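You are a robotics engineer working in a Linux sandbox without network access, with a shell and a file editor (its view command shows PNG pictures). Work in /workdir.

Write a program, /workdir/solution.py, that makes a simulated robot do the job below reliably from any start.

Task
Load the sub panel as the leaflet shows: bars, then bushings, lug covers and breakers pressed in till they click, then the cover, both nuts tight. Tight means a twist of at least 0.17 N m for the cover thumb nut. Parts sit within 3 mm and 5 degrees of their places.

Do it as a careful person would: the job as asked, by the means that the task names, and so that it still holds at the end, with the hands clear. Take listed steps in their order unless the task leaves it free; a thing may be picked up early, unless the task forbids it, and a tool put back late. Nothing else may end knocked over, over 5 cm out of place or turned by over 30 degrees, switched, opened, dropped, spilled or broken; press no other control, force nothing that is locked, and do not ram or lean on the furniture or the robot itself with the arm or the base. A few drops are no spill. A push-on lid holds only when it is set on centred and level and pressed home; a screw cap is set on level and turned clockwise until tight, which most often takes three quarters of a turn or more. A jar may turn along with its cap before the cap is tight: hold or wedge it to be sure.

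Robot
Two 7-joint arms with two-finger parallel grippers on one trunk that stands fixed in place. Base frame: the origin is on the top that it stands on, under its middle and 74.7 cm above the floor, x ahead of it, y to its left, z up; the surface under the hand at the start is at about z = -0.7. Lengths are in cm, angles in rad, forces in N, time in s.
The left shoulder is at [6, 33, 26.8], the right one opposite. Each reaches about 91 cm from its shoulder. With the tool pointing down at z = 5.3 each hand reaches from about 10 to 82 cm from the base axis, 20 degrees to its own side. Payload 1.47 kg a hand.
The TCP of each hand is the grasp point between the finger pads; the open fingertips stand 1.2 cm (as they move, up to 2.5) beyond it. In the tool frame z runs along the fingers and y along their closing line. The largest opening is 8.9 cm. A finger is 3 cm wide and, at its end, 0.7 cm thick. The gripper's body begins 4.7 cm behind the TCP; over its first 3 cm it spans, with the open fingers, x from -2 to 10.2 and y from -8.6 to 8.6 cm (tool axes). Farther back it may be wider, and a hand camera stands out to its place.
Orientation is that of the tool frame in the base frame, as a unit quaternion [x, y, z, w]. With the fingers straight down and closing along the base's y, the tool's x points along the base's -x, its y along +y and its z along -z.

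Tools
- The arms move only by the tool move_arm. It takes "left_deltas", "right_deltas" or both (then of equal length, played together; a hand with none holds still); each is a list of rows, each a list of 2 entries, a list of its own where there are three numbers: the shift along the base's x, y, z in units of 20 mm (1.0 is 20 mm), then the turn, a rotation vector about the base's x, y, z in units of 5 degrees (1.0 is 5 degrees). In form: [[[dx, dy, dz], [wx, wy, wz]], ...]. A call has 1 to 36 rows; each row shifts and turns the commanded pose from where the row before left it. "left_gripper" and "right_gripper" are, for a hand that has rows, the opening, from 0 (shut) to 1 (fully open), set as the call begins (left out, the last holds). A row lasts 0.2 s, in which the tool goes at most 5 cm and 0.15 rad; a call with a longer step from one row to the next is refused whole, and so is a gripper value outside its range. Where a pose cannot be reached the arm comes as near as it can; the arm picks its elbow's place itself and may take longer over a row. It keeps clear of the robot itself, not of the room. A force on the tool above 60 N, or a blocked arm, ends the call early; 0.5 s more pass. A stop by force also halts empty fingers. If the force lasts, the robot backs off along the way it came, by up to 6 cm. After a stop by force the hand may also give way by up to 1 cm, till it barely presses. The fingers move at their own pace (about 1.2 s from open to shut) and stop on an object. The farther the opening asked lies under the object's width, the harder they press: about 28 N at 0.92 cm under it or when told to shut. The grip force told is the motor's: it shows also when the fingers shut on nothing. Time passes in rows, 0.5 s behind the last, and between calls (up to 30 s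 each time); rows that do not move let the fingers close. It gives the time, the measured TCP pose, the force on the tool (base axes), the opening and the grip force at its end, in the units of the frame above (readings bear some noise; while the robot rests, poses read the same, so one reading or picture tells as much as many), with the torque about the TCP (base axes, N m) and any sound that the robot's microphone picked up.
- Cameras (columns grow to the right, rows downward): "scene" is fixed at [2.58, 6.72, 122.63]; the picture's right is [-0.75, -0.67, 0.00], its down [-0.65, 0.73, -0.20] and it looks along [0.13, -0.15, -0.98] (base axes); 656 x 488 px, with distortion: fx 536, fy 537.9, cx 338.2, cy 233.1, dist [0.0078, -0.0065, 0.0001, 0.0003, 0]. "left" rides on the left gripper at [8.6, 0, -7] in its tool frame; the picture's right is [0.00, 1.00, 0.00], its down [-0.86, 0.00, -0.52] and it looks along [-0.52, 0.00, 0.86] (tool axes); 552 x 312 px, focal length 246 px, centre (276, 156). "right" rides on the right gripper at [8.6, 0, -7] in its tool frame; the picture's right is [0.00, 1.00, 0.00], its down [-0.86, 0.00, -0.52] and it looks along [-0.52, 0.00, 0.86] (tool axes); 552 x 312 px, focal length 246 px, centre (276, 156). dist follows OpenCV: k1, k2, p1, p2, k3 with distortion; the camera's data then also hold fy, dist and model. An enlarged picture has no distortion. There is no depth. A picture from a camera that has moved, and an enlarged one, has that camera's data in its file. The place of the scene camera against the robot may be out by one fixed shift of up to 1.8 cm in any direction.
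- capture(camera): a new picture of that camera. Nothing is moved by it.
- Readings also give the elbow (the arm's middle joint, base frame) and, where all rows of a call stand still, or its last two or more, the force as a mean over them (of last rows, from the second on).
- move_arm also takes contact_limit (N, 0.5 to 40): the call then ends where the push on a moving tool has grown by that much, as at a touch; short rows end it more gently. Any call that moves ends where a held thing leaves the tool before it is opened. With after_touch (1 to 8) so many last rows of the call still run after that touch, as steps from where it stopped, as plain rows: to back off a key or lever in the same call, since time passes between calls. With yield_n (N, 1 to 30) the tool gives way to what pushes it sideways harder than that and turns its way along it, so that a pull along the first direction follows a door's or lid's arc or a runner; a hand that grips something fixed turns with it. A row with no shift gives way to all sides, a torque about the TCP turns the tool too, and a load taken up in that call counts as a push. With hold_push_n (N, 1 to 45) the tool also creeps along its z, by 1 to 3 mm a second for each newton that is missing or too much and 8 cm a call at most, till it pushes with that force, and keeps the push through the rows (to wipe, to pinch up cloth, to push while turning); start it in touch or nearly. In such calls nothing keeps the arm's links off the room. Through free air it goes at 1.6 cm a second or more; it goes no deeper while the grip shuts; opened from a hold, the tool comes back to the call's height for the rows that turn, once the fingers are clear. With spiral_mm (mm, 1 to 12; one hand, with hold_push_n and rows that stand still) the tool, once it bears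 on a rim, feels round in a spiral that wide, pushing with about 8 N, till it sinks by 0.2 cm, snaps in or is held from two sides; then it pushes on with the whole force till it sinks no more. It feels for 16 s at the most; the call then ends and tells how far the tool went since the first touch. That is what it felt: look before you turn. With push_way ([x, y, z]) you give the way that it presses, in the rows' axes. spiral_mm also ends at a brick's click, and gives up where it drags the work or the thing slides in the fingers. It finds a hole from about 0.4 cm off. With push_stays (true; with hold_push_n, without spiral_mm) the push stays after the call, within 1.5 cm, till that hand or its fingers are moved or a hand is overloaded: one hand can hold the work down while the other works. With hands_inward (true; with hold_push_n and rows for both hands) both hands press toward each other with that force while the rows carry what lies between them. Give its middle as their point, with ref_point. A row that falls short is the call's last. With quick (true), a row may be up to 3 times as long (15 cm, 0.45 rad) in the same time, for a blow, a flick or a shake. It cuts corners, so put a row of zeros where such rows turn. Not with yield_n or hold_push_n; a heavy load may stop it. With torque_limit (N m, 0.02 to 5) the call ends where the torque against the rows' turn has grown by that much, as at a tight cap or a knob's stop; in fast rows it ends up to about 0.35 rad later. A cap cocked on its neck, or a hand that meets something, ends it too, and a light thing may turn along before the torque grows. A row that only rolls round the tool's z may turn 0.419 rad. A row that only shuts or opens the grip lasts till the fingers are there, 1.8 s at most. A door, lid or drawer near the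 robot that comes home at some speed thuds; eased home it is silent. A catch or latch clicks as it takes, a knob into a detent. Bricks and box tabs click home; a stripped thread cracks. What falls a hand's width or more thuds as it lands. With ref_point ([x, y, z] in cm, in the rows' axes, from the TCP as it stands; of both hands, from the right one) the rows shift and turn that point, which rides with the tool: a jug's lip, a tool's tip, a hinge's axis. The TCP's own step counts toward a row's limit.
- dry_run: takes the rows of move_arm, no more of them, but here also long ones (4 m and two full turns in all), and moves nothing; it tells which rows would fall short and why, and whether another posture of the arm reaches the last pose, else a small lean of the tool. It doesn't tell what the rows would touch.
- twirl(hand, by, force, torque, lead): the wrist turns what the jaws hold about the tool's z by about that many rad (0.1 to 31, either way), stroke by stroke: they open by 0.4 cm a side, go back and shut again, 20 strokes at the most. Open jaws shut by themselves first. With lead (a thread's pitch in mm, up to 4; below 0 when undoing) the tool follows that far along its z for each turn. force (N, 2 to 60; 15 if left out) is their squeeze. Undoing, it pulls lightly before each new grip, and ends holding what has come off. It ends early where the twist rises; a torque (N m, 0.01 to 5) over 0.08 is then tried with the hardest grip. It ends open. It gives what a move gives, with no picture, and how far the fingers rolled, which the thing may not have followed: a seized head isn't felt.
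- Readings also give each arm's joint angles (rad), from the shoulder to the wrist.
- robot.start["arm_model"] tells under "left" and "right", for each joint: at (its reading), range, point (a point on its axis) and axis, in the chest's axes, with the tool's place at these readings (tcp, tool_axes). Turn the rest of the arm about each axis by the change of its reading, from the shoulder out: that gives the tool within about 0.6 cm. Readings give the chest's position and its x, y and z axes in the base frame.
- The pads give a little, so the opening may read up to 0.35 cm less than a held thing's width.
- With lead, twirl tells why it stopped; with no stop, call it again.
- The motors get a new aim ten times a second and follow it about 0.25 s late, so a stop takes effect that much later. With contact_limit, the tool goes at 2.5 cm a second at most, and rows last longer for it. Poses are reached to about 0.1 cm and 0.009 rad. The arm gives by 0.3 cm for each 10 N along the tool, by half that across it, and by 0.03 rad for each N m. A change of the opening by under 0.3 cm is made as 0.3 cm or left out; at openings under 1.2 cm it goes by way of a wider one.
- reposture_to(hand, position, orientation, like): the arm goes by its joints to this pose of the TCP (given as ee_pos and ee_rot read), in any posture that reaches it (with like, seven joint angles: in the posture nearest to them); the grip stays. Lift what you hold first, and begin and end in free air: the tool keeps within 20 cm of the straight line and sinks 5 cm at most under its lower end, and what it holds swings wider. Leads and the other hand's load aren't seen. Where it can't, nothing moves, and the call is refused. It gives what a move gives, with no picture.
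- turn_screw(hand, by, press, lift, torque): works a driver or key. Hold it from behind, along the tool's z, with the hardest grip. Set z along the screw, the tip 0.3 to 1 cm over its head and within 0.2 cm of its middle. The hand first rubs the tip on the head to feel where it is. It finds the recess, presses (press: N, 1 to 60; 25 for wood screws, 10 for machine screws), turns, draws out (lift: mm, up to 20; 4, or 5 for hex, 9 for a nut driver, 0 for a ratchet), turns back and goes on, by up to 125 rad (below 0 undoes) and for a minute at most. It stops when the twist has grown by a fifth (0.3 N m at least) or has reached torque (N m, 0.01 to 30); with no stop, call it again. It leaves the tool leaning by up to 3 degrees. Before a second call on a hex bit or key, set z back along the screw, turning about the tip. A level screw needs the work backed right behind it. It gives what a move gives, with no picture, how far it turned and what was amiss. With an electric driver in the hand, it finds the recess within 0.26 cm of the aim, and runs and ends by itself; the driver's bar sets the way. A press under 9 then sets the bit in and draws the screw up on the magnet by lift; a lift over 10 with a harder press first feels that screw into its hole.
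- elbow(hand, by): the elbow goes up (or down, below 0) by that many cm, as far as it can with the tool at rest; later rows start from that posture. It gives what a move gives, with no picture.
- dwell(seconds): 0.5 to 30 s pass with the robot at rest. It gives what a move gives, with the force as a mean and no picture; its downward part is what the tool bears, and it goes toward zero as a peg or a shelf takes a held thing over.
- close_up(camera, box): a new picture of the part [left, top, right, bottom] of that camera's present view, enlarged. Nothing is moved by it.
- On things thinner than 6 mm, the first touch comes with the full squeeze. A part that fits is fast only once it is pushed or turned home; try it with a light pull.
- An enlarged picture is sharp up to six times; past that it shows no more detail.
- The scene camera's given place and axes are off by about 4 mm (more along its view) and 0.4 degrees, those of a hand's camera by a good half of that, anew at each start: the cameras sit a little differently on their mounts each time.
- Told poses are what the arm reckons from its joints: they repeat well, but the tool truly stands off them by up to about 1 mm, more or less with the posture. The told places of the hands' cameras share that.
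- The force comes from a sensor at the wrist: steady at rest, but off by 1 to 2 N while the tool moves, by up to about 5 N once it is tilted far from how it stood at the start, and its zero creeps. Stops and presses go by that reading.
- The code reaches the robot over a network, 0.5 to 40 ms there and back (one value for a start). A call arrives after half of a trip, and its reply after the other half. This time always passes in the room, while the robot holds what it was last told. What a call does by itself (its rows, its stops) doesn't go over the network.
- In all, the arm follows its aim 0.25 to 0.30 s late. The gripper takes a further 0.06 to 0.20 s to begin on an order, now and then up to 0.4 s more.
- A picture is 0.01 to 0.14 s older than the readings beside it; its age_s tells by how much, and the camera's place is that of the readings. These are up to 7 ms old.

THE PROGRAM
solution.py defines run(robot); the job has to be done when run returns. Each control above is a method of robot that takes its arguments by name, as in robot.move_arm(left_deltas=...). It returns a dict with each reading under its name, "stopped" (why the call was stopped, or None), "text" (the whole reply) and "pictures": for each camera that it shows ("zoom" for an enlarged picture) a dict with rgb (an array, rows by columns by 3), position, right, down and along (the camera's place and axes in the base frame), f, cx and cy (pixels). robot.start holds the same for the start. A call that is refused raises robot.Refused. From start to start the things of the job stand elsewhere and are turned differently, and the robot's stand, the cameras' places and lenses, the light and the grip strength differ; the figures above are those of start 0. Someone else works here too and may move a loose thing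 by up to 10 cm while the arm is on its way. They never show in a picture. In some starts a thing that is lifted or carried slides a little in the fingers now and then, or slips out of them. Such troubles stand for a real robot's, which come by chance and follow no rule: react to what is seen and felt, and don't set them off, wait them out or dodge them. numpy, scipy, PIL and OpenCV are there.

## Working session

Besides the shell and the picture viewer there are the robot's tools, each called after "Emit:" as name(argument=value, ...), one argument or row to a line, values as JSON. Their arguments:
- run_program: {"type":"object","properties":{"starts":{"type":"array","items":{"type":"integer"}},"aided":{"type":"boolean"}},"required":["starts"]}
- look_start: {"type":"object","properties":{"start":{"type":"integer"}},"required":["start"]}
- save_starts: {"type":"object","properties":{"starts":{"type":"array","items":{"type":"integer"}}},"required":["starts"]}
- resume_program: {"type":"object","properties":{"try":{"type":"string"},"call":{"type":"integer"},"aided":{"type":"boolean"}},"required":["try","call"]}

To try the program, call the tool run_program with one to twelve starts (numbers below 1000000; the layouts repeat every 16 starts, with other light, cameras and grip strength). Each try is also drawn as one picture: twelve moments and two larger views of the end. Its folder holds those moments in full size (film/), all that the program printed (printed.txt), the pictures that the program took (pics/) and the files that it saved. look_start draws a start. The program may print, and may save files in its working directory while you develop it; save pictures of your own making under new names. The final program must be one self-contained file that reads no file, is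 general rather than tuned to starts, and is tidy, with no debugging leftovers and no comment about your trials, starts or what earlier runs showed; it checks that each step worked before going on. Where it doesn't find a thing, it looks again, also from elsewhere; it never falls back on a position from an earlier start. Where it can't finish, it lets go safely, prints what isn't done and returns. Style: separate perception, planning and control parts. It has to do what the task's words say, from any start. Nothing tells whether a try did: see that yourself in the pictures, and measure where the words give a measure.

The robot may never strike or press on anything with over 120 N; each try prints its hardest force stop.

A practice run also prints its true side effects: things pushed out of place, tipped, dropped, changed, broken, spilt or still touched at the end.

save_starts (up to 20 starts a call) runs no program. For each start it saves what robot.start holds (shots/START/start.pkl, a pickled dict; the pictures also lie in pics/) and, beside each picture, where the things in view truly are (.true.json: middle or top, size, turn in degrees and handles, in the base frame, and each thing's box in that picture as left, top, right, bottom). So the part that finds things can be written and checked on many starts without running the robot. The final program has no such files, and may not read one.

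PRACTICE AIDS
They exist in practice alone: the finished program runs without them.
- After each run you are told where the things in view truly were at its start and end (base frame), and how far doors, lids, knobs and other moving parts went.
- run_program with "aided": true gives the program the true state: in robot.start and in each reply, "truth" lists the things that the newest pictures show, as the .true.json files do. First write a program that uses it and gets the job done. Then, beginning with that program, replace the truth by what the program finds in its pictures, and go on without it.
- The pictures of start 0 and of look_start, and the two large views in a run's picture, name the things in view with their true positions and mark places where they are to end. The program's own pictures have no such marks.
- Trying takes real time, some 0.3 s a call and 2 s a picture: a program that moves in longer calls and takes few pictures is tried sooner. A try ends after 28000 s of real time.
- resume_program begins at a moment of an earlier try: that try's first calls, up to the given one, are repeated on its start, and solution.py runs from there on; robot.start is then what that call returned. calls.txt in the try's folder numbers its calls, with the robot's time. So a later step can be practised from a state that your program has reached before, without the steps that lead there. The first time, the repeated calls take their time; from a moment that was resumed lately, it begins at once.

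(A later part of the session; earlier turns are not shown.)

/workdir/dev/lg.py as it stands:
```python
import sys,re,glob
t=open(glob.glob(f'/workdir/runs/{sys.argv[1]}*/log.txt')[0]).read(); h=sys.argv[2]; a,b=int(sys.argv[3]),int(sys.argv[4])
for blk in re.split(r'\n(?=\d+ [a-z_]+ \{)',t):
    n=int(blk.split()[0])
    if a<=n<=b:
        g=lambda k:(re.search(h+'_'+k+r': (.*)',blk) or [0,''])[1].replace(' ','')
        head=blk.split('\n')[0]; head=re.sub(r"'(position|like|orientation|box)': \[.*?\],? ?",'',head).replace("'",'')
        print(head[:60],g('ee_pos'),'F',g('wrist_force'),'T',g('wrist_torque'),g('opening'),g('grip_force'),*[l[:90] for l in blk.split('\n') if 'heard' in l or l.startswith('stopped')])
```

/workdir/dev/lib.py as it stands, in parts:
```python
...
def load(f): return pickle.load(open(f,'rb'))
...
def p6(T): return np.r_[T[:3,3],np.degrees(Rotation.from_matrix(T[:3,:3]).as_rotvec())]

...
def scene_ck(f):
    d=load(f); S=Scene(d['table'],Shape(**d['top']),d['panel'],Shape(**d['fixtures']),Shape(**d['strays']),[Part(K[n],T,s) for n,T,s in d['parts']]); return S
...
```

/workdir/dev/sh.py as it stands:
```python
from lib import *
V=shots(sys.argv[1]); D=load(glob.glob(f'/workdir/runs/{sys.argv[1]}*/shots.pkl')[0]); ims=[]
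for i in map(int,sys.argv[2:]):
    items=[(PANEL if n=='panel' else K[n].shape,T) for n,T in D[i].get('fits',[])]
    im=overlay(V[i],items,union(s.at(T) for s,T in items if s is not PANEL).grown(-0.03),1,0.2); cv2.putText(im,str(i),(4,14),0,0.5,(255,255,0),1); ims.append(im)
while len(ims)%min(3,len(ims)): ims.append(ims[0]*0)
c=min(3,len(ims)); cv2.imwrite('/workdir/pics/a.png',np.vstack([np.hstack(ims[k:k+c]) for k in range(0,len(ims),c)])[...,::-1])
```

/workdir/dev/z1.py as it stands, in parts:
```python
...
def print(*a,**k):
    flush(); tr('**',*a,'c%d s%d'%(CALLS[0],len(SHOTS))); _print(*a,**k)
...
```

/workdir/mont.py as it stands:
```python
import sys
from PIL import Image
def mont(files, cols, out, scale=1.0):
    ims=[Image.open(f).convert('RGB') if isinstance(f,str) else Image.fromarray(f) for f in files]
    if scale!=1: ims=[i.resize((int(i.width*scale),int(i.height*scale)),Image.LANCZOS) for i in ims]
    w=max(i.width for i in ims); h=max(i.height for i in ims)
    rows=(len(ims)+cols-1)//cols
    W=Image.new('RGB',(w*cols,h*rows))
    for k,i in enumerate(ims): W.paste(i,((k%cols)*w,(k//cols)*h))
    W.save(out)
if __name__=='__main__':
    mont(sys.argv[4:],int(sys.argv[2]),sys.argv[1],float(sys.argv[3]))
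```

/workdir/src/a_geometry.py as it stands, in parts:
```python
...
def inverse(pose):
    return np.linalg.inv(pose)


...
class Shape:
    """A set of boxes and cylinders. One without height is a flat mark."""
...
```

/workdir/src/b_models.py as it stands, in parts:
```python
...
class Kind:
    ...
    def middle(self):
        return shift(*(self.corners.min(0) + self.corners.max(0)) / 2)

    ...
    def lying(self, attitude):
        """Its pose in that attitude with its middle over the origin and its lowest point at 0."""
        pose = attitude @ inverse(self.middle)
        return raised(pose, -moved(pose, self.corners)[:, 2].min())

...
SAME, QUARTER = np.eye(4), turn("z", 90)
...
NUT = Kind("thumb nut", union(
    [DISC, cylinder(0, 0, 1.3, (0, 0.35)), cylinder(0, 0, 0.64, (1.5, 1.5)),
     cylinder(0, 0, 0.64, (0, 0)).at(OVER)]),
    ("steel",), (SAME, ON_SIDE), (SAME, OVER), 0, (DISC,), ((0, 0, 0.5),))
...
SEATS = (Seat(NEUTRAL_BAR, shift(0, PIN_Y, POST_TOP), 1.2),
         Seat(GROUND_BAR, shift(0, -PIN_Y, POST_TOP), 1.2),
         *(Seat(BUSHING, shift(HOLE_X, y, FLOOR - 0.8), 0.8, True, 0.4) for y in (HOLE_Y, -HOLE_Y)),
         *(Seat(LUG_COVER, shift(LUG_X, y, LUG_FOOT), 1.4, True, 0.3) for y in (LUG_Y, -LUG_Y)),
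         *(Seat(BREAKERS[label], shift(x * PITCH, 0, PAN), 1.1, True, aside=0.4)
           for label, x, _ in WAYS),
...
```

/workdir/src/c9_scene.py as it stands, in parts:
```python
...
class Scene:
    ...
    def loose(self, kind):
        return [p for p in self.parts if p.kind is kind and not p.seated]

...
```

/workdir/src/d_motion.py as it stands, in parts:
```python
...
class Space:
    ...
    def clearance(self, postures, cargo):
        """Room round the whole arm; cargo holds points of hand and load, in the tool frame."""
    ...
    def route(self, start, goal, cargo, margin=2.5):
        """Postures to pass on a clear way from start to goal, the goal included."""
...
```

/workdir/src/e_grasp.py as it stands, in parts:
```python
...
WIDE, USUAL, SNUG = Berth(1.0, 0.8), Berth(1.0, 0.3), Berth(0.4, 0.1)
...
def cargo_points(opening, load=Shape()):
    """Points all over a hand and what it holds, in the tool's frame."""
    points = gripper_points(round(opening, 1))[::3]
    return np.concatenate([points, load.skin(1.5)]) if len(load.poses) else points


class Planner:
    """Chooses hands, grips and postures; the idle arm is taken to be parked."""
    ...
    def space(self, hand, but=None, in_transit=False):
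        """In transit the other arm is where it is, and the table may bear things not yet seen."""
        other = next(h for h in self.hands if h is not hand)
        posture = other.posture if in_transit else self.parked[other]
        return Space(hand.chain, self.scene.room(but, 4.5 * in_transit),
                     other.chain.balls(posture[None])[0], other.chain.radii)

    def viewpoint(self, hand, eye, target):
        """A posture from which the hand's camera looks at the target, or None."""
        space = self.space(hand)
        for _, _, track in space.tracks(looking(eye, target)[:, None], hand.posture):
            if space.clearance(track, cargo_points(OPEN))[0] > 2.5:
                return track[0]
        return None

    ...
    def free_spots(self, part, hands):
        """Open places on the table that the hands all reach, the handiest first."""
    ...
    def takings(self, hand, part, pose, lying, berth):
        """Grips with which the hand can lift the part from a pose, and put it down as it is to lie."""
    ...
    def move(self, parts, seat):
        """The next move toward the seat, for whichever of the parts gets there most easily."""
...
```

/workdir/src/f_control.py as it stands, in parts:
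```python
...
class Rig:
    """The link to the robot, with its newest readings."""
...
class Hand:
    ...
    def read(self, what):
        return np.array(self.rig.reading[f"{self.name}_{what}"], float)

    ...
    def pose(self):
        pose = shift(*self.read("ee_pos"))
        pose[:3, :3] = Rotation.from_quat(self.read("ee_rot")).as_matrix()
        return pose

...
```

```bash
cd /workdir/runs && grep -n "thumb nut\|review\|search" 040_start20/trace.txt | cut -c1-220 | head -30; echo; grep -n "thumb nut\|review\|search" 040_start21/trace.txt | cut -c1-220 | head -24
```

```text
1:  review [32 0] c107 t175 gone [] new  missing [] strays 7
84:thumb nut left SEAT from [47.1 34.3 0.3] up1.0 w2.6 tilt0 cost6 c890 t1636
89:thumb nut left to [46 2]up1 from [41.3 3.4 0.2] up1.0 w0.0 tilt15 cost8 c1072 t2046
90:thumb nut left SEAT from [46.1 2.1 0.2] up1.0 w2.6 tilt0 cost6 c1079 t2071
91:** Looking again: the thumb nut is not where it was. c1084 s205
92:  search [46.1 2.1 11.4]
93:  review [46 2] c1106 t2093 gone [] new ['thumb nut[41.5 3.4 0.1]up1.0'] missing [] strays 8
94:thumb nut left to [46 2]up1 from [41.5 3.4 0.1] up1.0 w0.0 tilt15 cost7 c1106 t2107
95:thumb nut left SEAT from [46.3 2.1 0.1] up1.0 w2.6 tilt0 cost6 c1113 t2131
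96:** Looking again: the thumb nut is not where it was. c1117 s222
97:  search [46.3 2.1 11.3]
98:  review [46 2] c1139 t2151 gone [] new ['thumb nut[41.5 3.4 0.0]up1.0'] missing [] strays 8
99:thumb nut left to [46 2]up1 from [41.5 3.4 0.0] up1.0 w0.0 tilt15 cost7 c1139 t2166
100:thumb nut left SEAT from [46.3 2.1 0.0] up1.0 w2.6 tilt0 cost6 c1146 t2192
101:** Looking again: the thumb nut is not where it was. c1150 s239
102:  search [46.4 2.1 11.3]
103:  review [46 2] c1172 t2212 gone [] new ['thumb nut[41.4 3.4 0.0]up1.0'] missing [] strays 8
104:thumb nut left to [46 2]up1 from [41.4 3.4 0.0] up1.0 w0.0 tilt15 cost7 c1172 t2229
105:thumb nut left SEAT from [46.2 2.1 0.0] up1.0 w2.6 tilt0 cost6 c1179 t2255
106:** Looking again: the thumb nut is not where it was. c1183 s256
107:  search [46.2 2.1 11.3]
108:  review [46 2] c1205 t2275 gone [] new ['thumb nut[41.6 3.3 0.1]up1.0'] missing [] strays 8
109:thumb nut left to [46 2]up1 from [41.6 3.3 0.1] up1.0 w0.0 tilt15 cost6 c1205 t2290
110:thumb nut left SEAT from [46.4 2.0 0.1] up1.0 w2.6 tilt0 cost6 c1212 t2318
111:** Looking again: the thumb nut is not where it was. c1216 s273
112:  search [46.4 2.0 11.4]
113:  review [46 2] c1238 t2338 gone [] new ['thumb nut[43.3 2.7 0.7]up0.0'] missing [] strays 8
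114:thumb nut left to [51 24]up0 from [43.3 2.7 0.7] up0.0 w2.6 tilt15 cost9 c1238 t2345
116:thumb nut left to [51 24]up0 from [50.0 24.0 0.7] up0.0 w2.6 tilt0 cost7 c1260 t2390
118:thumb nut left to [51 24]up0 from [50.0 24.0 0.7] up0.0 w2.6 tilt0 cost7 c1279 t2429

1:  review [32 0] c105 t206 gone [] new  missing [] strays 9
88:thumb nut left to [48 38]up1 from [42.5 25.0 -0.0] up1.0 w2.6 tilt0 cost14 c944 t1782
90:thumb nut left SEAT from [48.0 38.0 -0.1] up1.0 w2.6 tilt0 cost6 c963 t1815
95:thumb nut left to [16 -12]up1 from [15.5 29.2 0.0] up1.0 w2.6 tilt15 cost24 c1105 t2117
96:** Looking again: the thumb nut is not where it was. c1116 s217
97:  search [16.2 28.7 11.9]
98:  review [16 29] c1138 t2151 gone [] new ['thumb nut[15.5 29.3 -0.1]up1.0'] missing [] strays 10
99:thumb nut left to [16 -12]up1 from [15.5 29.3 -0.1] up1.0 w2.6 tilt15 cost25 c1138 t2158
100:** Looking again: the thumb nut is not where it was. c1151 s230
101:  search [16.4 28.6 11.8]
102:  review [16 29] c1172 t2195 gone [] new ['thumb nut[15.5 29.3 -0.1]up1.0'] missing [] strays 10
103:thumb nut left to [16 -12]up1 from [15.5 29.3 -0.1] up1.0 w2.6 tilt15 cost24 c1172 t2203
104:** Looking again: the thumb nut is not where it was. c1185 s243
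105:  search [16.2 28.7 11.8]
106:  review [16 29] c1206 t2239 gone [] new ['thumb nut[15.5 29.3 -0.1]up1.0'] missing [] strays 10
107:thumb nut left to [15 24]up1 from [15.5 29.3 -0.1] up1.0 w0.0 tilt22 cost20 c1206 t2251
108:thumb nut left SEAT from [15.5 24.3 -0.1] up1.0 w2.6 tilt0 cost17 c1217 t2282
109:** Looking again: the thumb nut is not where it was. c1221 s256
110:  search [15.5 24.2 11.1]
111:  review [16 24] c1248 t2311 gone [] new ['thumb nut[15.5 29.3 -0.0]up1.0'] missing [] strays 10
112:thumb nut left to [15 24]up1 from [15.5 29.3 -0.0] up1.0 w0.0 tilt22 cost20 c1248 t2323
113:thumb nut left SEAT from [15.5 24.3 -0.0] up1.0 w2.6 tilt0 cost17 c1259 t2348
114:** Looking again: the thumb nut is not where it was. c1264 s273
115:  search [15.4 24.3 11.2]
```

```bash
cd /workdir/dev && python3 sh.py 040_start20 205 206 207 208 209 210 && python3 lg.py 040_start20 left 1072 1080 | cut -c1-220; cat t_plan.py; cat t_det.py
```

```text
1072 close_up {camera: left, }  F  T   
1073 move_arm {left_gripper: 0.0} [38.39,13.65,20.6] F [-0.9,-1.4,-0.8] T [0.17,-0.16,0.01] 0.0 20.8
1074 reposture_to {hand: left, } [43.22,3.37,11.96] F [-0.7,-1.2,-0.6] T [0.14,-0.1,-0.04] 0.0 20.9
1075 move_arm {} [43.23,3.51,10.86] F [-0.9,-1.2,-0.4] T [0.15,-0.12,-0.03] 0.0 21.2
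1076 move_arm {contact_limit: 6.0} [43.19,3.55,4.8] F [-1.0,-1.3,-0.5] T [0.16,-0.14,-0.04] 0.0 21.4
1077 move_arm {contact_limit: 4.0} [43.3,3.38,3.16] F [-0.2,-1.3,1.0] T [0.16,-0.13,-0.04] 0.0 21.1 stopped in row 15 (left hand): the force on the tool changed by as much as was asked; the 
1078 move_arm {hold_push_n: 4, push_way: [0, 0, -1]} [47.94,2.15,2.12] F [-2.9,-0.6,2.9] T [0.14,-0.11,-0.03] 0.0 21.1
1079 move_arm {} [47.96,2.23,11.84] F [-0.7,-1.1,-0.7] T [0.13,-0.1,-0.04] 0.0 21.8
1080 move_arm {left_gripper: 0.4054054054054054} [47.97,2.21,11.82] F [-0.8,-1.2,-0.6] T [0.14,-0.1,-0.04] 3.6 0.0
from lib import *
cal=load('/workdir/data/cal.pkl')
NAME={'neutral bar':'silver neutral bar','ground bar':'copper ground bar','60 A breaker':'black double breaker','30 A breaker':'gray double breaker','20 A breaker':'gray single breaker','15 A breaker':'black single breaker','GFI breaker':'white single breaker','bushing':'black cable bushing','lug cover':'yellow lug cover','thumb nut':'cover thumb nut','cover':'gray panel cover'}
K={s.kind.name:s.kind for s in SEATS}
st0=load('/workdir/shots/0/start.pkl')
class R: start=st0
def scene_of(s):
    sc=load(f'/workdir/data/scene{s}.pkl'); P=sc['P']
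    L=load(f'/workdir/data/survey{s}.pkl')
    tr=list({(t['name'],tuple(t['centre'])):t for p in L for t in p['st'].get('truth',[])}.values())
    S=Scene(P[2,3],box((-8,76),(P[1,3]-75,P[1,3]+75),500),P,LEAFLET.at(sc['L']))
    for t in tr:
        if t['name'] not in NAME.values(): continue
        k=K[[n for n in NAME if NAME[n]==t['name']][0]]
        c=[T for n,T in sc['parts'] if n==k.name and length((T@k.middle)[:2,3]-t['centre'][:2])<1.5]
        if c and (t['tilt']==90 or k is COVER): T=c[0]
        else: T=shift(*t['centre'][:2],P[2,3])@turn('z',heading(c[0]) if c else t['yaw'])@k.lying(ON_SIDE if t['tilt']==90 else SAME)
        S.parts.append(Part(k,T))
        if k is COVER: S.fixtures=S.fixtures+box(14,7,(-2,-0.1)).at(T)
    return S
if __name__=='__main__':
  for s in map(int,sys.argv[1:]):
    S=scene_of(s); rig=Rig(R); pl=Planner(list(rig.hands.values()),S); out=[]; t0=time.time()
    for seat in SEATS:
        c=S.loose(seat.kind)
        if not c: out.append('?'); continue
        part=c[0]; txt=seat.kind.name[:3].replace(' ','')+':'
        try:
            for i in range(4):
                m=pl.move(c,seat); part=m.part; tilt=np.degrees(np.arccos(-(m.take.pose@m.grip.tool)[2,2].clip(-1,1)))
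                txt+='%s%s%.0f '%(m.hand.name[0].upper(),'' if m.seats else '(w%.0ft%.0f)'%(m.grip.width,tilt),m.cost)
                part.pose=m.leave.pose
                if m.seats: break
        except Trouble as e: txt+='!!'+str(e)[:14]
        part.pose=S.panel@seat.pose; part.seated=True; out.append(txt.strip())
    print(s,'y%.0f'%S.panel[1,3],'t%.0f'%(time.time()-t0),'|'.join(out),flush=True)
from lib import *
import lib
cal=load('/workdir/data/cal.pkl')
NAME={'neutral bar':'silver neutral bar','ground bar':'copper ground bar','60 A breaker':'black double breaker','30 A breaker':'gray double breaker','20 A breaker':'gray single breaker','15 A breaker':'black single breaker','GFI breaker':'white single breaker','bushing':'black cable bushing','lug cover':'yellow lug cover','thumb nut':'cover thumb nut','cover':'gray panel cover'}
_s=sightings; SIGHT=[]
def sightings(*a):
    f=_s(*a); SIGHT.extend(f); return f
lib.sightings=sightings
def report(S,tr):
    err=[];bad=[]
    for p in S.parts:
        c=[t for t in tr if t['name']==NAME[p.kind.name]]
        if p.seated or not c: continue
        t=min(c,key=lambda t:length(t['centre']-p.middle)); d=p.middle-t['centre']; err.append(d)
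        tilt=np.degrees(np.arccos(np.clip(p.pose[2,2],-1,1)))
        if length(d)>0.35 or abs(tilt-t['tilt'])>2: bad.append((p.kind.name,d.round(2),round(tilt),t['tilt']))
    fs=[(round(x[0],2),p.kind.name) for p in S.parts for x in SIGHT if x[2] is p.pose]
    rej=[(round(x[0],2),x[1].name) for x in SIGHT if not any(length((x[2]@x[1].middle)[:2,3]-p.middle[:2])<1 and p.kind is x[1] for p in S.parts)]
    SIGHT.clear()
    return 'miss',[k.name for k in S.missing()],bad,'min',min(fs,default=0),'rej',sorted(rej)[::-1][:2],'strays',len(S.strays.poses)
if __name__=='__main__':
  for s in map(int,sys.argv[1:]):
    if s==27: continue
    V,fx,tr=survey(s); P,f=cal[s]
    for h in fx: fx[h].fix=f[h]
    t0=time.time(); S=Scene(P[2,3],None,P)
    chart=TableMap(V,S.table,box((-12,90),110,500),0.5); S.top=chart.table_top(); S.fixtures=find_leaflet(chart,S.footprints())
    S.review(V,WORK_AREA)
    print(s,*report(S,tr),'t%.0f'%(time.time()-t0),flush=True)
```

View /workdir/pics/a.png

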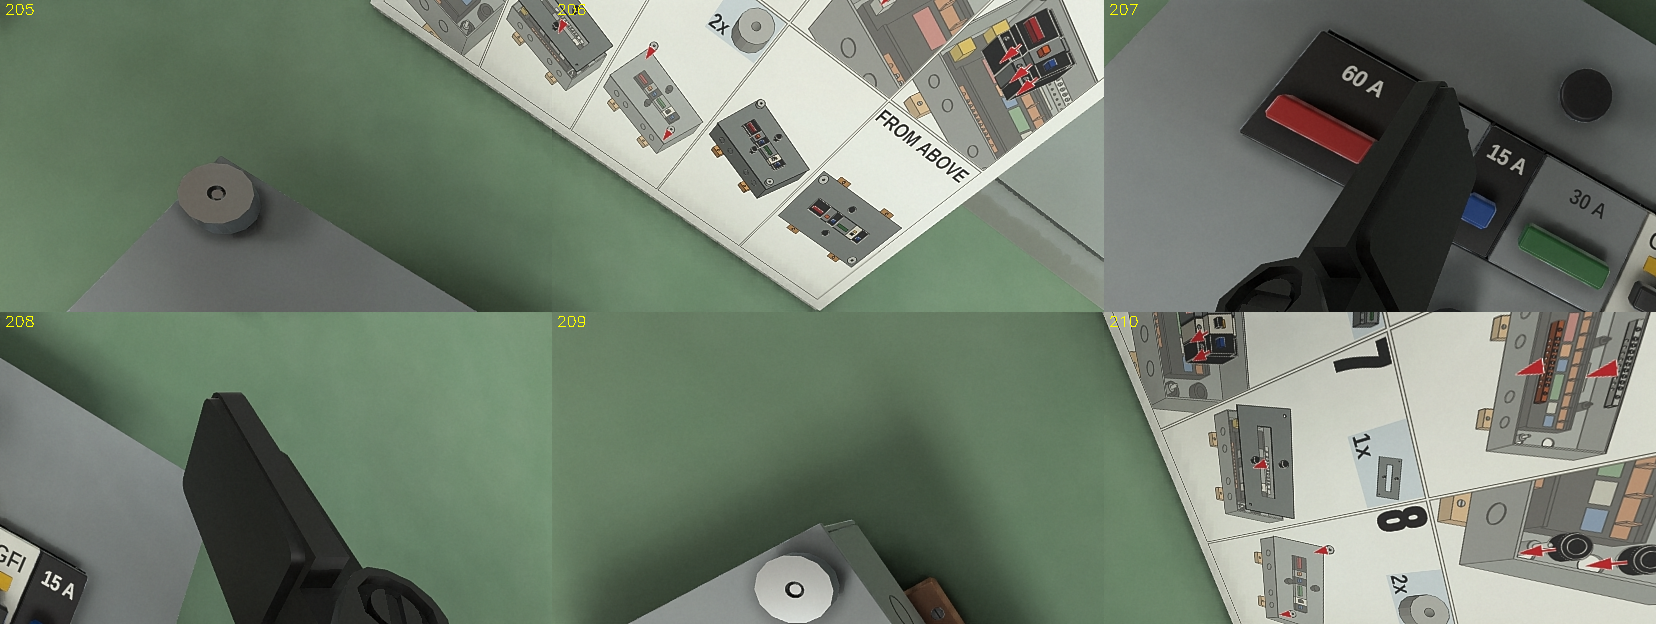

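```bash
cd /workdir/dev && cat >> lib.py <<'E'
def planner_ck(run,n):
    f=glob.glob(f'/workdir/runs/{run}*/[cr][kv]_{n}.pkl')[0]; S=scene_ck(f)
    class R: start=load(f)['start']
    rig=Rig(R); return S,rig,Planner(list(rig.hands.values()),S)
E
cat > r.py <<'E'
from lib import *
for run,n in (('040_start20',1072),('040_start21',1105)):
  S,rig,pl=planner_ck(run,n)
  p=S.loose(NUT)[0]; print(p6(S.panel),p6(inverse(S.panel)@p.pose)); print([(p6(a)[[0,1,5]].round(1),h.round(1)) for a,h in zip(S.strays.poses,S.strays.halves)])
  for st in (0,1):
    if st: S.strays=Shape()
    for h in pl.hands:
      for b in (USUAL,SNUG):
        print(st,h.name,b,[(round(g.cost,1),round(t.cost,1),round(np.degrees(np.arccos(-(t.pose@g.tool)[2,2])))) for g,t in pl.takings(h,p,p.pose,NUT.lying(SAME),b)])
E
python3 r.py
```

```text
[ 31.573   0.017  -0.578   0.001  -0.    -89.174] [-3.258  9.757 -0.011 -0.001  0.    90.049]
[(array([ 1. , 45.4, 90. ]), array([5.2, 4.4, 1.2])), (array([ -0.4, -57.4,   0. ]), array([1.2, 5.2, 1.2])), (array([41.5, 45.2,  0. ]), array([1.1, 0.9, 1.2])), (array([22.5, 34.5, 90. ]), array([0.9, 0.9, 1.2])), (array([42.8, 36.2, 90. ]), array([0.6, 0.9, 1.2])), (array([21.4, 43.4, 45. ]), array([0.7, 0.8, 1.2])), (array([24.7, 30.2, 11.3]), array([0.4, 1.4, 1.2]))]
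0 left Berth(play=1.0, margin=0.3) []
0 left Berth(play=0.4, margin=0.1) []
0 right Berth(play=1.0, margin=0.3) []
0 right Berth(play=0.4, margin=0.1) []
1 left Berth(play=1.0, margin=0.3) []
1 left Berth(play=0.4, margin=0.1) []
1 right Berth(play=1.0, margin=0.3) []
1 right Berth(play=0.4, margin=0.1) []
[ 30.8    13.927  -0.837   0.      0.    -92.764] [-14.505 -16.044   0.101  -0.     -0.     92.423]
[(array([ 0. , 41.7, 52.4]), array([2.5, 4.2, 1.2])), (array([48.3, 47.6, 82.1]), array([1.2, 5.6, 1.2])), (array([58.8, 68.2, 90. ]), array([0.9, 2.6, 1.2])), (array([33.2, 49.2,  0. ]), array([1.6, 1.1, 1.2])), (array([ 0.3, 76.2, 84.8]), array([1.9, 1. , 1.2])), (array([19.5, 76.6, 78.7]), array([0.7, 2.4, 1.2])), (array([64.2, 54.2, 11.3]), array([0.7, 1.2, 1.2])), (array([33. , 56.9, 45. ]), array([0.4, 0.4, 1.2])), (array([68.5, -5.6, 45. ]), array([0.4, 0.4, 1.2]))]
0 left Berth(play=1.0, margin=0.3) []
0 left Berth(play=0.4, margin=0.1) [(np.float64(4.9), np.float64(14.2), 15), (np.float64(4.9), np.float64(14.2), 15)]
0 right Berth(play=1.0, margin=0.3) []
0 right Berth(play=0.4, margin=0.1) []
1 left Berth(play=1.0, margin=0.3) []
1 left Berth(play=0.4, margin=0.1) [(np.float64(4.9), np.float64(14.2), 15), (np.float64(4.9), np.float64(14.2), 15)]
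1 right Berth(play=1.0, margin=0.3) []
1 right Berth(play=0.4, margin=0.1) []
```

```bash
cd /workdir/dev && python3 sh.py 040_start21 216 229 242 && python3 lg.py 040_start21 left 1105 1118 | cut -c1-200; grep "out of reach" ../runs/040_start21/log.txt | cut -c1-200
```

```text
1105 close_up {camera: left, }  F  T   
1106 move_arm {left_gripper: 0.33783783783783783} [38.54,27.1,20.3] F [-0.1,-0.4,-0.4] T [0.05,0.0,0.0] 3.04 0.0
1107 reposture_to {hand: left, } [53.76,22.57,38.25] F [-0.1,-0.4,-0.1] T [0.02,0.0,0.08] 3.04 0.0
1108 reposture_to {hand: left, } [34.66,18.71,26.78] F [-0.3,-0.4,-0.2] T [0.04,-0.03,0.07] 3.04 0.1
1109 reposture_to {hand: left, } [34.66,18.71,26.78] F [-0.3,-0.4,-0.2] T [0.04,-0.03,0.07] 3.04 0.1 stopped RAISED reposture_to was refused: it found no way there; nothing moved
1110 reposture_to {hand: left, } [26.19,24.14,17.11] F [-0.4,-0.3,-0.5] T [0.02,-0.05,0.04] 3.04 0.1
1111 reposture_to {hand: left, } [26.19,24.14,17.11] F [-0.4,-0.3,-0.5] T [0.02,-0.05,0.04] 3.04 0.1 stopped RAISED reposture_to was refused: it found no way there; nothing moved
1112 reposture_to {hand: left, } [21.01,26.68,13.81] F [-0.5,-0.6,-0.5] T [0.07,-0.06,0.03] 3.04 0.1
1113 reposture_to {hand: left, } [21.01,26.68,13.81] F [-0.5,-0.6,-0.5] T [0.07,-0.06,0.03] 3.04 0.1 stopped RAISED reposture_to was refused: it found no way there; nothing moved
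1114 move_arm {} [16.19,28.75,11.87] F [-0.1,-0.6,-0.4] T [0.07,0.0,0.0] 3.04 0.0
1115 close_up {camera: left, }  F  T   
1116 move_arm {left_gripper: 0.34234234234234234} [16.2,28.74,11.87] F [0.0,-0.6,-0.3] T [0.08,0.04,0.0] 3.04 0.1
1117 reposture_to {hand: left, } [35.35,9.63,27.2] F [-0.3,-0.8,-0.4] T [0.02,-0.04,0.1] 3.04 0.1
1118 reposture_to {hand: left, } [43.95,1.42,56.72] F [-0.3,-0.2,-0.4] T [-0.06,-0.03,0.08] 3.04 0.0
left hand out of reach, approached as far as the arm can: row 4 (row 4: the arm would meet the robot's body; short by 1.0 cm and 0.035 rad)
left hand out of reach, approached as far as the arm can: row 5 (row 5: the arm would meet the robot's body; short by 1.1 cm and 0.052 rad)
left hand out of reach, approached as far as the arm can: row 4 (row 4: the arm would meet the robot's body; short by 1.0 cm and 0.052 rad)
left hand out of reach, approached as far as the arm can: row 2 (row 2: the arm would meet the robot's body; short by 0.2 cm and 0.0 rad)
left hand out of reach, approached as far as the arm can: row 1 (row 1: the arm would meet the robot's body; short by 0.2 cm and 0.0 rad)
left hand out of reach, approached as far as the arm can: row 1 (row 1: the arm would meet the robot's body; short by 0.2 cm and 0.0 rad)
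left hand out of reach, approached as far as the arm can: row 1 (row 1: the arm would meet the robot's body; short by 0.2 cm and 0.0 rad)
left hand out of reach, approached as far as the arm can: row 2 (row 2: the arm would meet the robot's body; short by 0.2 cm and 0.0 rad)
```

View /workdir/pics/a.png

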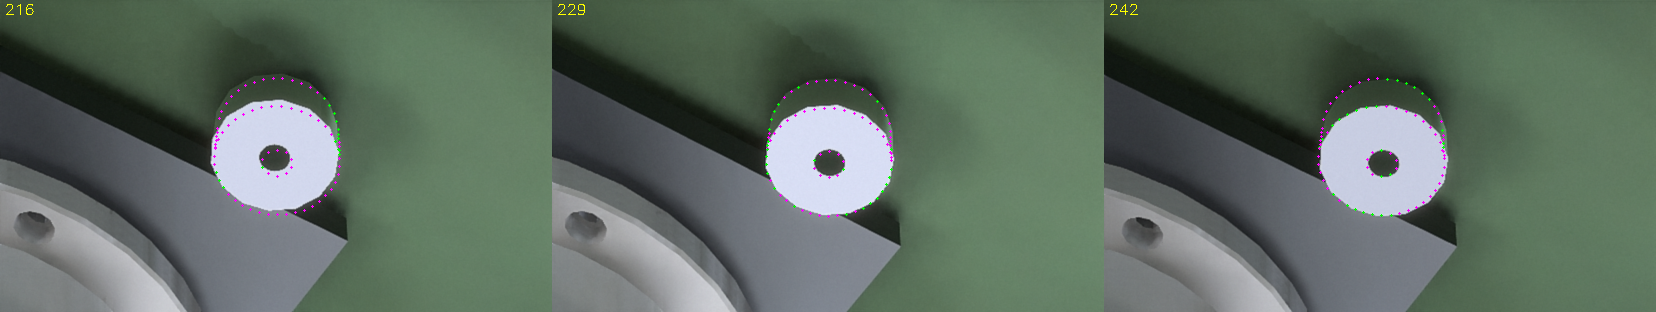

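```bash
cd /workdir/runs && for s in 18 22 26; do echo == $s; grep -v "^    \|inhand\|shows" 040_start$s/trace.txt | cut -c1-190 | tail -n 14; done
```

```text
== 18
  review [32 0] c109 t210 gone [] new  missing [] strays 4
neutral bar right SEAT from [57.0 -22.1 0.1] up1.0 w1.1 tilt0 cost9 c109 t210
  seen [0.05 -0.03 0.10] [-0 -0 -0] s72  [0.00 -0.01 0.02]0.95 [0.00 -0.00 0.02]0.95 [-0.00 -0.01 -0.00]0.95
ground bar right SEAT from [47.1 -0.1 0.1] up1.0 w1.1 tilt0 cost11 c137 t290
  seen [0.01 0.00 0.12] [0 0 0] s79  [0.00 0.01 0.06]0.99 [0.01 -0.02 -0.07]0.99 [0.01 -0.01 0.00]0.98
bushing right SEAT from [41.7 6.1 0.5] up1.0 w2.9 tilt10 cost13 c178 t361
  seen [0.04 -0.00 -0.10] [0 -0 -0] s86  [0.01 -0.02 0.01]0.78 [0.04 -0.01 0.06]0.76 [0.01 0.05 0.00]0.78
bushing left SEAT from [6.5 21.9 0.6] up1.0 w2.9 tilt10 cost23 c218 t425
  seen [-0.03 0.02 -0.14] [0 -0 0] s93 
** Looking again: the fingers met something on their way to the bushing. c239 s94
  search [7.0 21.4 10.5]
** Stopped, because no clear way for the arm. Not fitted: bushing, lug cover, lug cover, 60 A breaker, 20 A breaker, 15 A breaker, 30 A breaker, GFI breaker, 15 A breaker, cover, thumb nut, 
end c247 t491 sim312
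== 22
20 A breaker left to [12 -14]up1 from [12.0 -13.9 1.0] up-0.0 w7.6 tilt45 cost20 c486 t1069
** Trying again: no clear way for the arm. c487 s143
20 A breaker left to [12 -14]up1 from [12.0 -13.9 1.0] up-0.0 w7.6 tilt45 cost20 c487 t1093
** Trying again: no clear way for the arm. c488 s143
20 A breaker left to [12 -14]up1 from [12.0 -13.9 1.0] up-0.0 w7.6 tilt45 cost20 c488 t1120
** Trying again: no clear way for the arm. c489 s143
20 A breaker left to [12 -14]up1 from [12.0 -13.9 1.0] up-0.0 w7.6 tilt45 cost20 c489 t1146
** Trying again: no clear way for the arm. c490 s143
20 A breaker left to [12 -14]up1 from [12.0 -13.9 1.0] up-0.0 w7.6 tilt45 cost20 c490 t1169
** Trying again: no clear way for the arm. c491 s143
20 A breaker left to [12 -14]up1 from [12.0 -13.9 1.0] up-0.0 w7.6 tilt45 cost20 c491 t1191
** Trying again: no clear way for the arm. c492 s143
** Stopped, because the 20 A breaker could not be seated. Not fitted: 20 A breaker, 15 A breaker, 30 A breaker, GFI breaker, 15 A breaker, cover, thumb nut, thumb nut. c492 s143
end c505 t1240 sim835
== 26
  review [32 0] c109 t220 gone [] new  missing ['ground bar'] strays 6
  search [-2.0 -54.8 0.6]
  review [-2 -55] c133 t270 gone [] new [] missing ['ground bar'] strays 5
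  search [53.7 29.4 0.6]
  review [54 29] c155 t297 gone [] new [] missing ['ground bar'] strays 7
  search [1.0 -20.1 0.6]
** Stopped, because no clear way for the arm. Not fitted: neutral bar, ground bar, bushing, bushing, lug cover, lug cover, 60 A breaker, 20 A breaker, 15 A breaker, 30 A breaker, GFI breaker
end c166 t336 sim172
```

```bash
cd /workdir/runs && grep -v "^    \|inhand\|shows" 040_start22/trace.txt | cut -c1-190 | sed -n '17,32p'; cd ../dev; python3 lg.py 040_start22 left 466 482 | cut -c1-170;  python3 lg.py 040_start26 right 155 167 | cut -c1-170; python3 lg.py 040_start18 left 236 247 | cut -c1-170; cat ../runs/040_start26/printed.txt | cut -c1-150
```

```text
  seen [0.06 0.03 -0.33] [-0 -0 -0] s118  [-0.01 -0.01 0.02]0.81 [-0.00 0.00 0.02]0.76 [0.05 -0.01 -0.00]0.73
20 A breaker left to [15 -12]up0 from [12.9 -14.3 0.9] up-0.0 w7.6 tilt15 cost8 c397 t797
  seen [-0.05 0.04 -0.20] [-0 -0 -0] s125  [0.00 -0.01 -0.02]0.92 [0.00 -0.00 -0.01]0.89 [0.00 0.00 0.00]0.86
20 A breaker right to [16 12]up1 from [12.0 -14.0 0.9] up0.0 w7.6 tilt60 cost15 c427 t855
  seen [0.03 0.07 0.03] [0 0 -0] s129  [0.02 0.01 -0.07]0.83
** Looking again: the fingers met something on their way to the 20 A breaker. c450 s131
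  search [12.1 -13.9 11.3]
  review [12 -14] c480 t926 gone [] new ['20 A breaker[12.0 -13.9 1.0]up-0.0'] missing [] strays 6
20 A breaker left to [12 -14]up1 from [12.0 -13.9 1.0] up-0.0 w7.6 tilt45 cost20 c480 t929
** Trying again: no clear way for the arm. c481 s143
20 A breaker left to [12 -14]up1 from [12.0 -13.9 1.0] up-0.0 w7.6 tilt45 cost20 c481 t946
** Trying again: no clear way for the arm. c482 s143
20 A breaker left to [12 -14]up1 from [12.0 -13.9 1.0] up-0.0 w7.6 tilt45 cost20 c482 t971
** Trying again: no clear way for the arm. c483 s143
20 A breaker left to [12 -14]up1 from [12.0 -13.9 1.0] up-0.0 w7.6 tilt45 cost20 c483 t998
** Trying again: no clear way for the arm. c484 s143
466 close_up {camera: left, }  F  T   
467 close_up {camera: left, }  F  T   
468 close_up {camera: left, }  F  T   
469 reposture_to {hand: left, } [17.01,-5.45,22.35] F [-0.7,-0.6,-0.6] T [0.04,-0.05,-0.01] 8.65 0.1
470 move_arm {left_gripper: 1.0} [17.01,-5.46,22.36] F [-0.8,-0.8,-0.5] T [0.05,-0.08,-0.03] 8.65 0.1
471 close_up {camera: left, }  F  T   
472 close_up {camera: left, }  F  T   
473 close_up {camera: left, }  F  T   
474 close_up {camera: left, }  F  T   
475 reposture_to {hand: left, } [22.22,-9.47,21.73] F [-1.1,-0.6,-0.3] T [0.04,-0.09,-0.01] 8.65 0.1
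476 move_arm {left_gripper: 1.0} [22.21,-9.39,21.72] F [-1.1,-0.5,-0.3] T [0.04,-0.1,0.0] 8.65 0.1
477 close_up {camera: left, }  F  T   
478 close_up {camera: left, }  F  T   
479 close_up {camera: left, }  F  T   
480 close_up {camera: left, }  F  T   
481 move_arm {left_gripper: 0.9684684684684683} [22.21,-9.39,21.72] F [-1.4,-0.4,-0.5] T [0.0,-0.1,0.02] 8.65 0.0
482 move_arm {left_gripper: 0.9684684684684683} [22.21,-9.39,21.72] F [-1.1,-0.4,-0.6] T [0.01,-0.06,0.0] 8.65 0.1
155 close_up {camera: left, }  F  T   
156 reposture_to {hand: left, } [7.97,-65.96,36.05] F [-0.2,-0.1,-0.2] T [0.02,-0.03,0.0] 8.89 0.1
157 reposture_to {hand: left, } [7.97,-65.97,36.05] F [-0.2,-0.1,-0.3] T [0.02,-0.03,0.01] 8.89 0.0
158 reposture_to {hand: left, } [7.96,-65.96,36.05] F [-0.2,-0.3,-0.2] T [0.05,-0.03,0.01] 8.89 0.0
159 reposture_to {hand: left, } [7.93,-65.98,36.05] F [-0.2,-0.3,-0.2] T [0.05,-0.03,0.01] 8.89 0.1
160 reposture_to {hand: left, } [7.96,-65.97,36.04] F [-0.2,-0.1,-0.3] T [0.02,-0.04,0.0] 8.89 0.2
161 reposture_to {hand: left, } [7.93,-65.98,36.05] F [-0.2,0.0,-0.3] T [0.01,-0.03,0.0] 8.89 0.2
162 close_up {camera: left, }  F  T   
163 reposture_to {hand: left, } [7.95,-65.97,36.05] F [-0.1,-0.2,-0.2] T [0.02,-0.02,0.0] 8.89 0.2
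164 reposture_to {hand: left, } [7.99,-65.95,36.05] F [0.0,-0.1,-0.3] T [0.01,-0.01,0.0] 8.89 0.0
165 reposture_to {hand: left, } [7.99,-65.95,36.05] F [-0.2,0.0,-0.4] T [0.01,-0.03,0.01] 8.89 0.1
166 reposture_to {hand: left, } [7.95,-65.97,36.05] F [-0.2,-0.1,-0.4] T [0.02,-0.02,0.0] 8.89 0.1
236 move_arm {} [7.03,21.15,12.47] F [0.2,-0.3,-0.2] T [0.05,0.03,-0.01] 3.96 0.0
237 move_arm {contact_limit: 6.0} [7.0,21.43,10.38] F [-0.1,-0.2,-0.3] T [0.05,-0.01,-0.01] 3.96 0.0
238 move_arm {left_gripper: 0.4459459459459459} [7.0,21.42,10.39] F [-0.1,-0.3,-0.2] T [0.06,-0.01,-0.01] 3.96 0.0
239 move_arm {} [6.98,21.41,10.49] F [0.0,-0.1,0.0] T [0.02,0.01,-0.01] 3.96 0.1
240 reposture_to {hand: left, } [52.73,22.13,31.53] F [0.5,0.0,0.4] T [-0.01,0.09,-0.02] 3.96 0.0
241 reposture_to {hand: left, } [26.88,72.55,42.1] F [-0.1,0.4,-0.5] T [0.02,0.0,0.01] 3.96 0.1
242 reposture_to {hand: left, } [7.94,65.94,35.98] F [-0.2,-0.1,-0.2] T [0.03,-0.02,-0.01] 3.96 0.0
243 reposture_to {hand: left, } [34.01,47.87,30.81] F [-0.1,-0.1,0.4] T [0.04,-0.02,0.0] 3.96 0.1
244 reposture_to {hand: left, } [32.26,16.92,27.03] F [0.1,0.2,-0.3] T [-0.02,0.03,0.0] 3.96 0.1
245 close_up {camera: left, }  F  T   
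246 reposture_to {hand: left, } [34.13,47.79,30.71] F [-0.1,-0.1,-0.2] T [0.01,-0.01,0.0] 3.96 0.1
247 reposture_to {hand: left, } [8.09,65.93,35.99] F [-0.4,-0.3,-0.3] T [0.05,-0.06,-0.01] 3.96 0.2
Stopped, because no clear way for the arm. Not fitted: neutral bar, ground bar, bushing, bushing, lug cover, lug cover, 60 A breaker, 20 A breaker, 15
```

```bash
cd /workdir/runs && for s in 18 20 21 22 23 24 25 26; do for h in left right; do echo -n "$s $h "; grep -o "${h}_opening: [0-9.]*" 040_start$s/log.txt | awk '{if(NR==1)f=$2; if($2>m)m=$2}END{print f, m}'; done; done; grep -o "left_opening: [0-9.]*" 040_start22/log.txt | uniq | awk '$2>8{printf "%s ",$2}' | cut -c1-600; sed -n 1,30p 040_start22/log.txt | cut -c1-200
```

```text
18 left 8.89 8.89
18 right 8.89 8.89
20 left 8.87 8.87
20 right 8.87 8.87
21 left 8.89 8.89
21 right 8.89 8.89
22 left 8.88 8.88
22 right 8.88 8.88
23 left 8.87 8.87
23 right 8.87 8.87
24 left 8.87 8.87
24 right 8.87 8.87
25 left 8.88 8.88
25 right 8.88 8.88
26 left 8.89 8.89
26 right 8.89 8.89
8.88 8.65 8.65 
1 reposture_to {'hand': 'left', 'position': [27.328336760455393, 18.355439878488898, 28.256295518632825], 'like': [0.06289840267611983, -0.11838912469448273, 0.3320022144120244, 2.0614033071797824, 0.
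   time: 2.4
left_ee_pos: [27.35, 18.38, 28.27]
left_ee_rot: [-0.567, 0.732, 0.276, -0.257]
left_wrist_force: [-1.0, -0.6, 0.0]
left_wrist_torque: [0.07, -0.09, -0.08]
left_opening: 8.88
left_grip_force: 0.1
left_joint angles: [0.099, -0.119, 0.298, 2.061, 0.202, 1.951, -1.44]
left_elbow: [7.31, 31.29, 56.49]
right_ee_pos: [31.79, -42.94, 37.15]
right_ee_rot: [0.0, 1.0, 0.0, 0.0]
right_wrist_force: [0.2, -0.1, 0.0]
right_wrist_torque: [0.01, 0.03, 0.0]
right_opening: 8.88
right_grip_force: 0.1
right_joint angles: [-0.929, -0.73, 0.344, 2.199, 0.227, 1.639, 2.489]
right_elbow: [-2.1, -19.28, 51.99]
chest position: [0.02, -0.01, 26.8]
chest axes: [[1.0, 0.0001, 0.0], [-0.0001, 1.0, 0.0], [0.0, 0.0, 1.0]]
2 reposture_to {'hand': 'left', 'position': [32.31937923293275, 46.35771527400042, 30.67843740276561], 'like': [-0.7059927772656155, -0.30531709947085744, 0.149, 2.0933672062000177, 0.1009720121409578
   time: 4.7
left_ee_pos: [32.33, 46.32, 30.65]
left_ee_rot: [0.98, -0.056, -0.136, 0.133]
left_wrist_force: [-0.4, 0.1, -0.1]
left_wrist_torque: [-0.01, -0.04, 0.02]
left_opening: 8.88
left_grip_force: 0.1
left_joint angles: [-0.693, -0.304, 0.14, 2.094, 0.099, 1.728, -0.686]
left_elbow: [3.5, 30.01, 56.3]
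```

```bash
cd /workdir/dev && cat >> lib.py <<'E'
def reading_at(run,n,rig):
    import re
    t=open(glob.glob(f'/workdir/runs/{run}*/log.txt')[0]).read(); r=dict(rig.reading)
    for blk in re.split(r'\n(?=\d+ [a-z_]+ \{)',t):
        if int(blk.split()[0])<=n:
            for k,v in re.findall(r'\n((?:left|right)_[a-z_ ]+): ([\[\d].*)',blk): r[k]=json.loads(v)
    rig.reading=r
E
cat > r.py <<'E'
from lib import *
def tryroute(sp,a,b,cargo):
    t0=time.time()
    try: r=len(sp.route(a,b,cargo))
    except Trouble: r=None
    print(a.round(2),b.round(2),sp.clearance(np.array([a,b]),cargo),r,'%.1f'%(time.time()-t0))
for run,ck,n,hn,place in (('040_start18',218,245,'left',(7,21.4)),('040_start26',155,162,'left',(1,-20.1))):
  S,rig,pl=planner_ck(run,ck); reading_at(run,n,rig); h=rig.hands[hn]; target=np.append(place,S.table)
  for eye,tg in [(target + (x, y, 32), target + (y / 3, x / 3, 0)) for x, y in ((-12, 0), (0, 12), (12, 0), (0, -12))]:
   for h in pl.hands:
    q=pl.viewpoint(h,eye,tg); print(h.name,end=' ')
    if q is None: print(None); continue
    tryroute(pl.space(h,None,True),h.posture,q,cargo_points(h.opening))
S,rig,pl=planner_ck('040_start22',481); reading_at('040_start22',481,rig); m=pl.move(S.loose(SEATS[7].kind),SEATS[7]); h=m.hand
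tryroute(pl.space(h,None,True),h.posture,m.take.posture,cargo_points(h.opening))
print([s[:2,3] for s in pl.free_spots(m.part,pl.hands)],S.panel[:2,3],[(p.kind.name,p.middle[:2].round()) for p in S.parts if not p.seated]); print([(p6(a)[[0,1,5]].round(1),h.round(1)) for a,h in zip(S.strays.poses,S.strays.halves)])
print(h.chain.limits)
E
python3 r.py
```

```text
left [ 0.26 -0.28 -0.01  2.23  0.37  1.6  -2.43] [ 1.85 -0.78  0.    2.65  0.04  1.61 -2.25] [4.    3.863] 1 0.0
right [-1.51 -0.49  0.    2.13  0.    1.5  -0.72] [ 2.87  1.4  -1.6   1.38  0.5   1.62  1.37] [ 4.    -0.507] None 11.4
left None
right None
left [ 0.26 -0.28 -0.01  2.23  0.37  1.6  -2.43] [ 0.12 -0.44  0.    2.6   0.27  1.77 -2.45] [4. 4.] 1 0.0
right None
left [ 0.26 -0.28 -0.01  2.23  0.37  1.6  -2.43] [ 1.12 -0.15  0.    2.36  0.27  1.75 -2.52] [4. 4.] 1 0.0
right [-1.51 -0.49  0.    2.13  0.    1.5  -0.72] [ 1.22 -0.21  0.    2.51  1.18  0.84 -2.34] [4. 4.] 2 0.3
left [ 0.74 -0.25  0.52  2.21 -0.44  1.28  1.91] [ 2.79  0.93 -1.    1.35 -0.12  1.46  2.02] [4. 4.] None 9.5
right [-1.47 -0.49 -0.04  2.13 -0.01  1.51  0.07] [-2.54 -0.65 -0.5   2.62 -0.49  1.82  2.32] [ 4.   -2.73] 2 0.1
left [ 0.74 -0.25  0.52  2.21 -0.44  1.28  1.91] [ 1.39 -0.22  0.    2.41  0.7   0.81 -2.29] [4. 4.] 1 0.0
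right [-1.47 -0.49 -0.04  2.13 -0.01  1.51  0.07] [ 1.35 -0.22  0.    2.35  0.22  1.69 -2.28] [ 4.    -8.921] 1 0.0
left None
right [-1.47 -0.49 -0.04  2.13 -0.01  1.51  0.07] [ 0.62 -0.63  0.5   2.54  0.29  1.72  2.36] [ 4.    -8.862] 2 0.2
left None
right None
[-1.43 -0.5  -0.06  2.13 -0.03  1.5  -2.27] [ 2.77  0.35  0.02  2.99  2.16 -0.93  0.19] [4.    3.568] 3 8.6
[array([16., 10.]), array([14.,  2.]), array([ 12., -12.]), array([28.,  8.]), array([36.,  8.]), array([12., 16.]), array([48.,  6.]), array([20., 16.])] [ 29.967 -14.884] [('cover', array([45., 23.])), ('30 A breaker', array([ 31., -47.])), ('GFI breaker', array([ 23., -61.])), ('15 A breaker', array([ 44., -29.])), ('15 A breaker', array([ 11., -45.])), ('thumb nut', array([44., -9.])), ('thumb nut', array([44., -1.])), ('20 A breaker', array([ 12., -14.]))]
[(array([24.1,  1.7, 63.4]), array([0.3, 0.6, 1.2])), (array([ 22.5, -30.7,  45. ]), array([0.4, 0.4, 1.2])), (array([ 64.5, -40. ,  86.8]), array([1.6, 4.4, 1.2])), (array([29.4, 21.9, 84.8]), array([6. , 0.6, 1.2])), (array([ 24.5, -32.8,  90. ]), array([0.4, 1.1, 1.2])), (array([ 26.8, -33. ,  45. ]), array([0.5, 0.5, 1.2]))]
[[-3.054  3.054]
 [-2.025  2.059]
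 [-3.054  3.054]
 [-0.052  3.159]
 [-3.054  3.054]
 [-1.658  3.107]
 [-3.054  3.054]]
```

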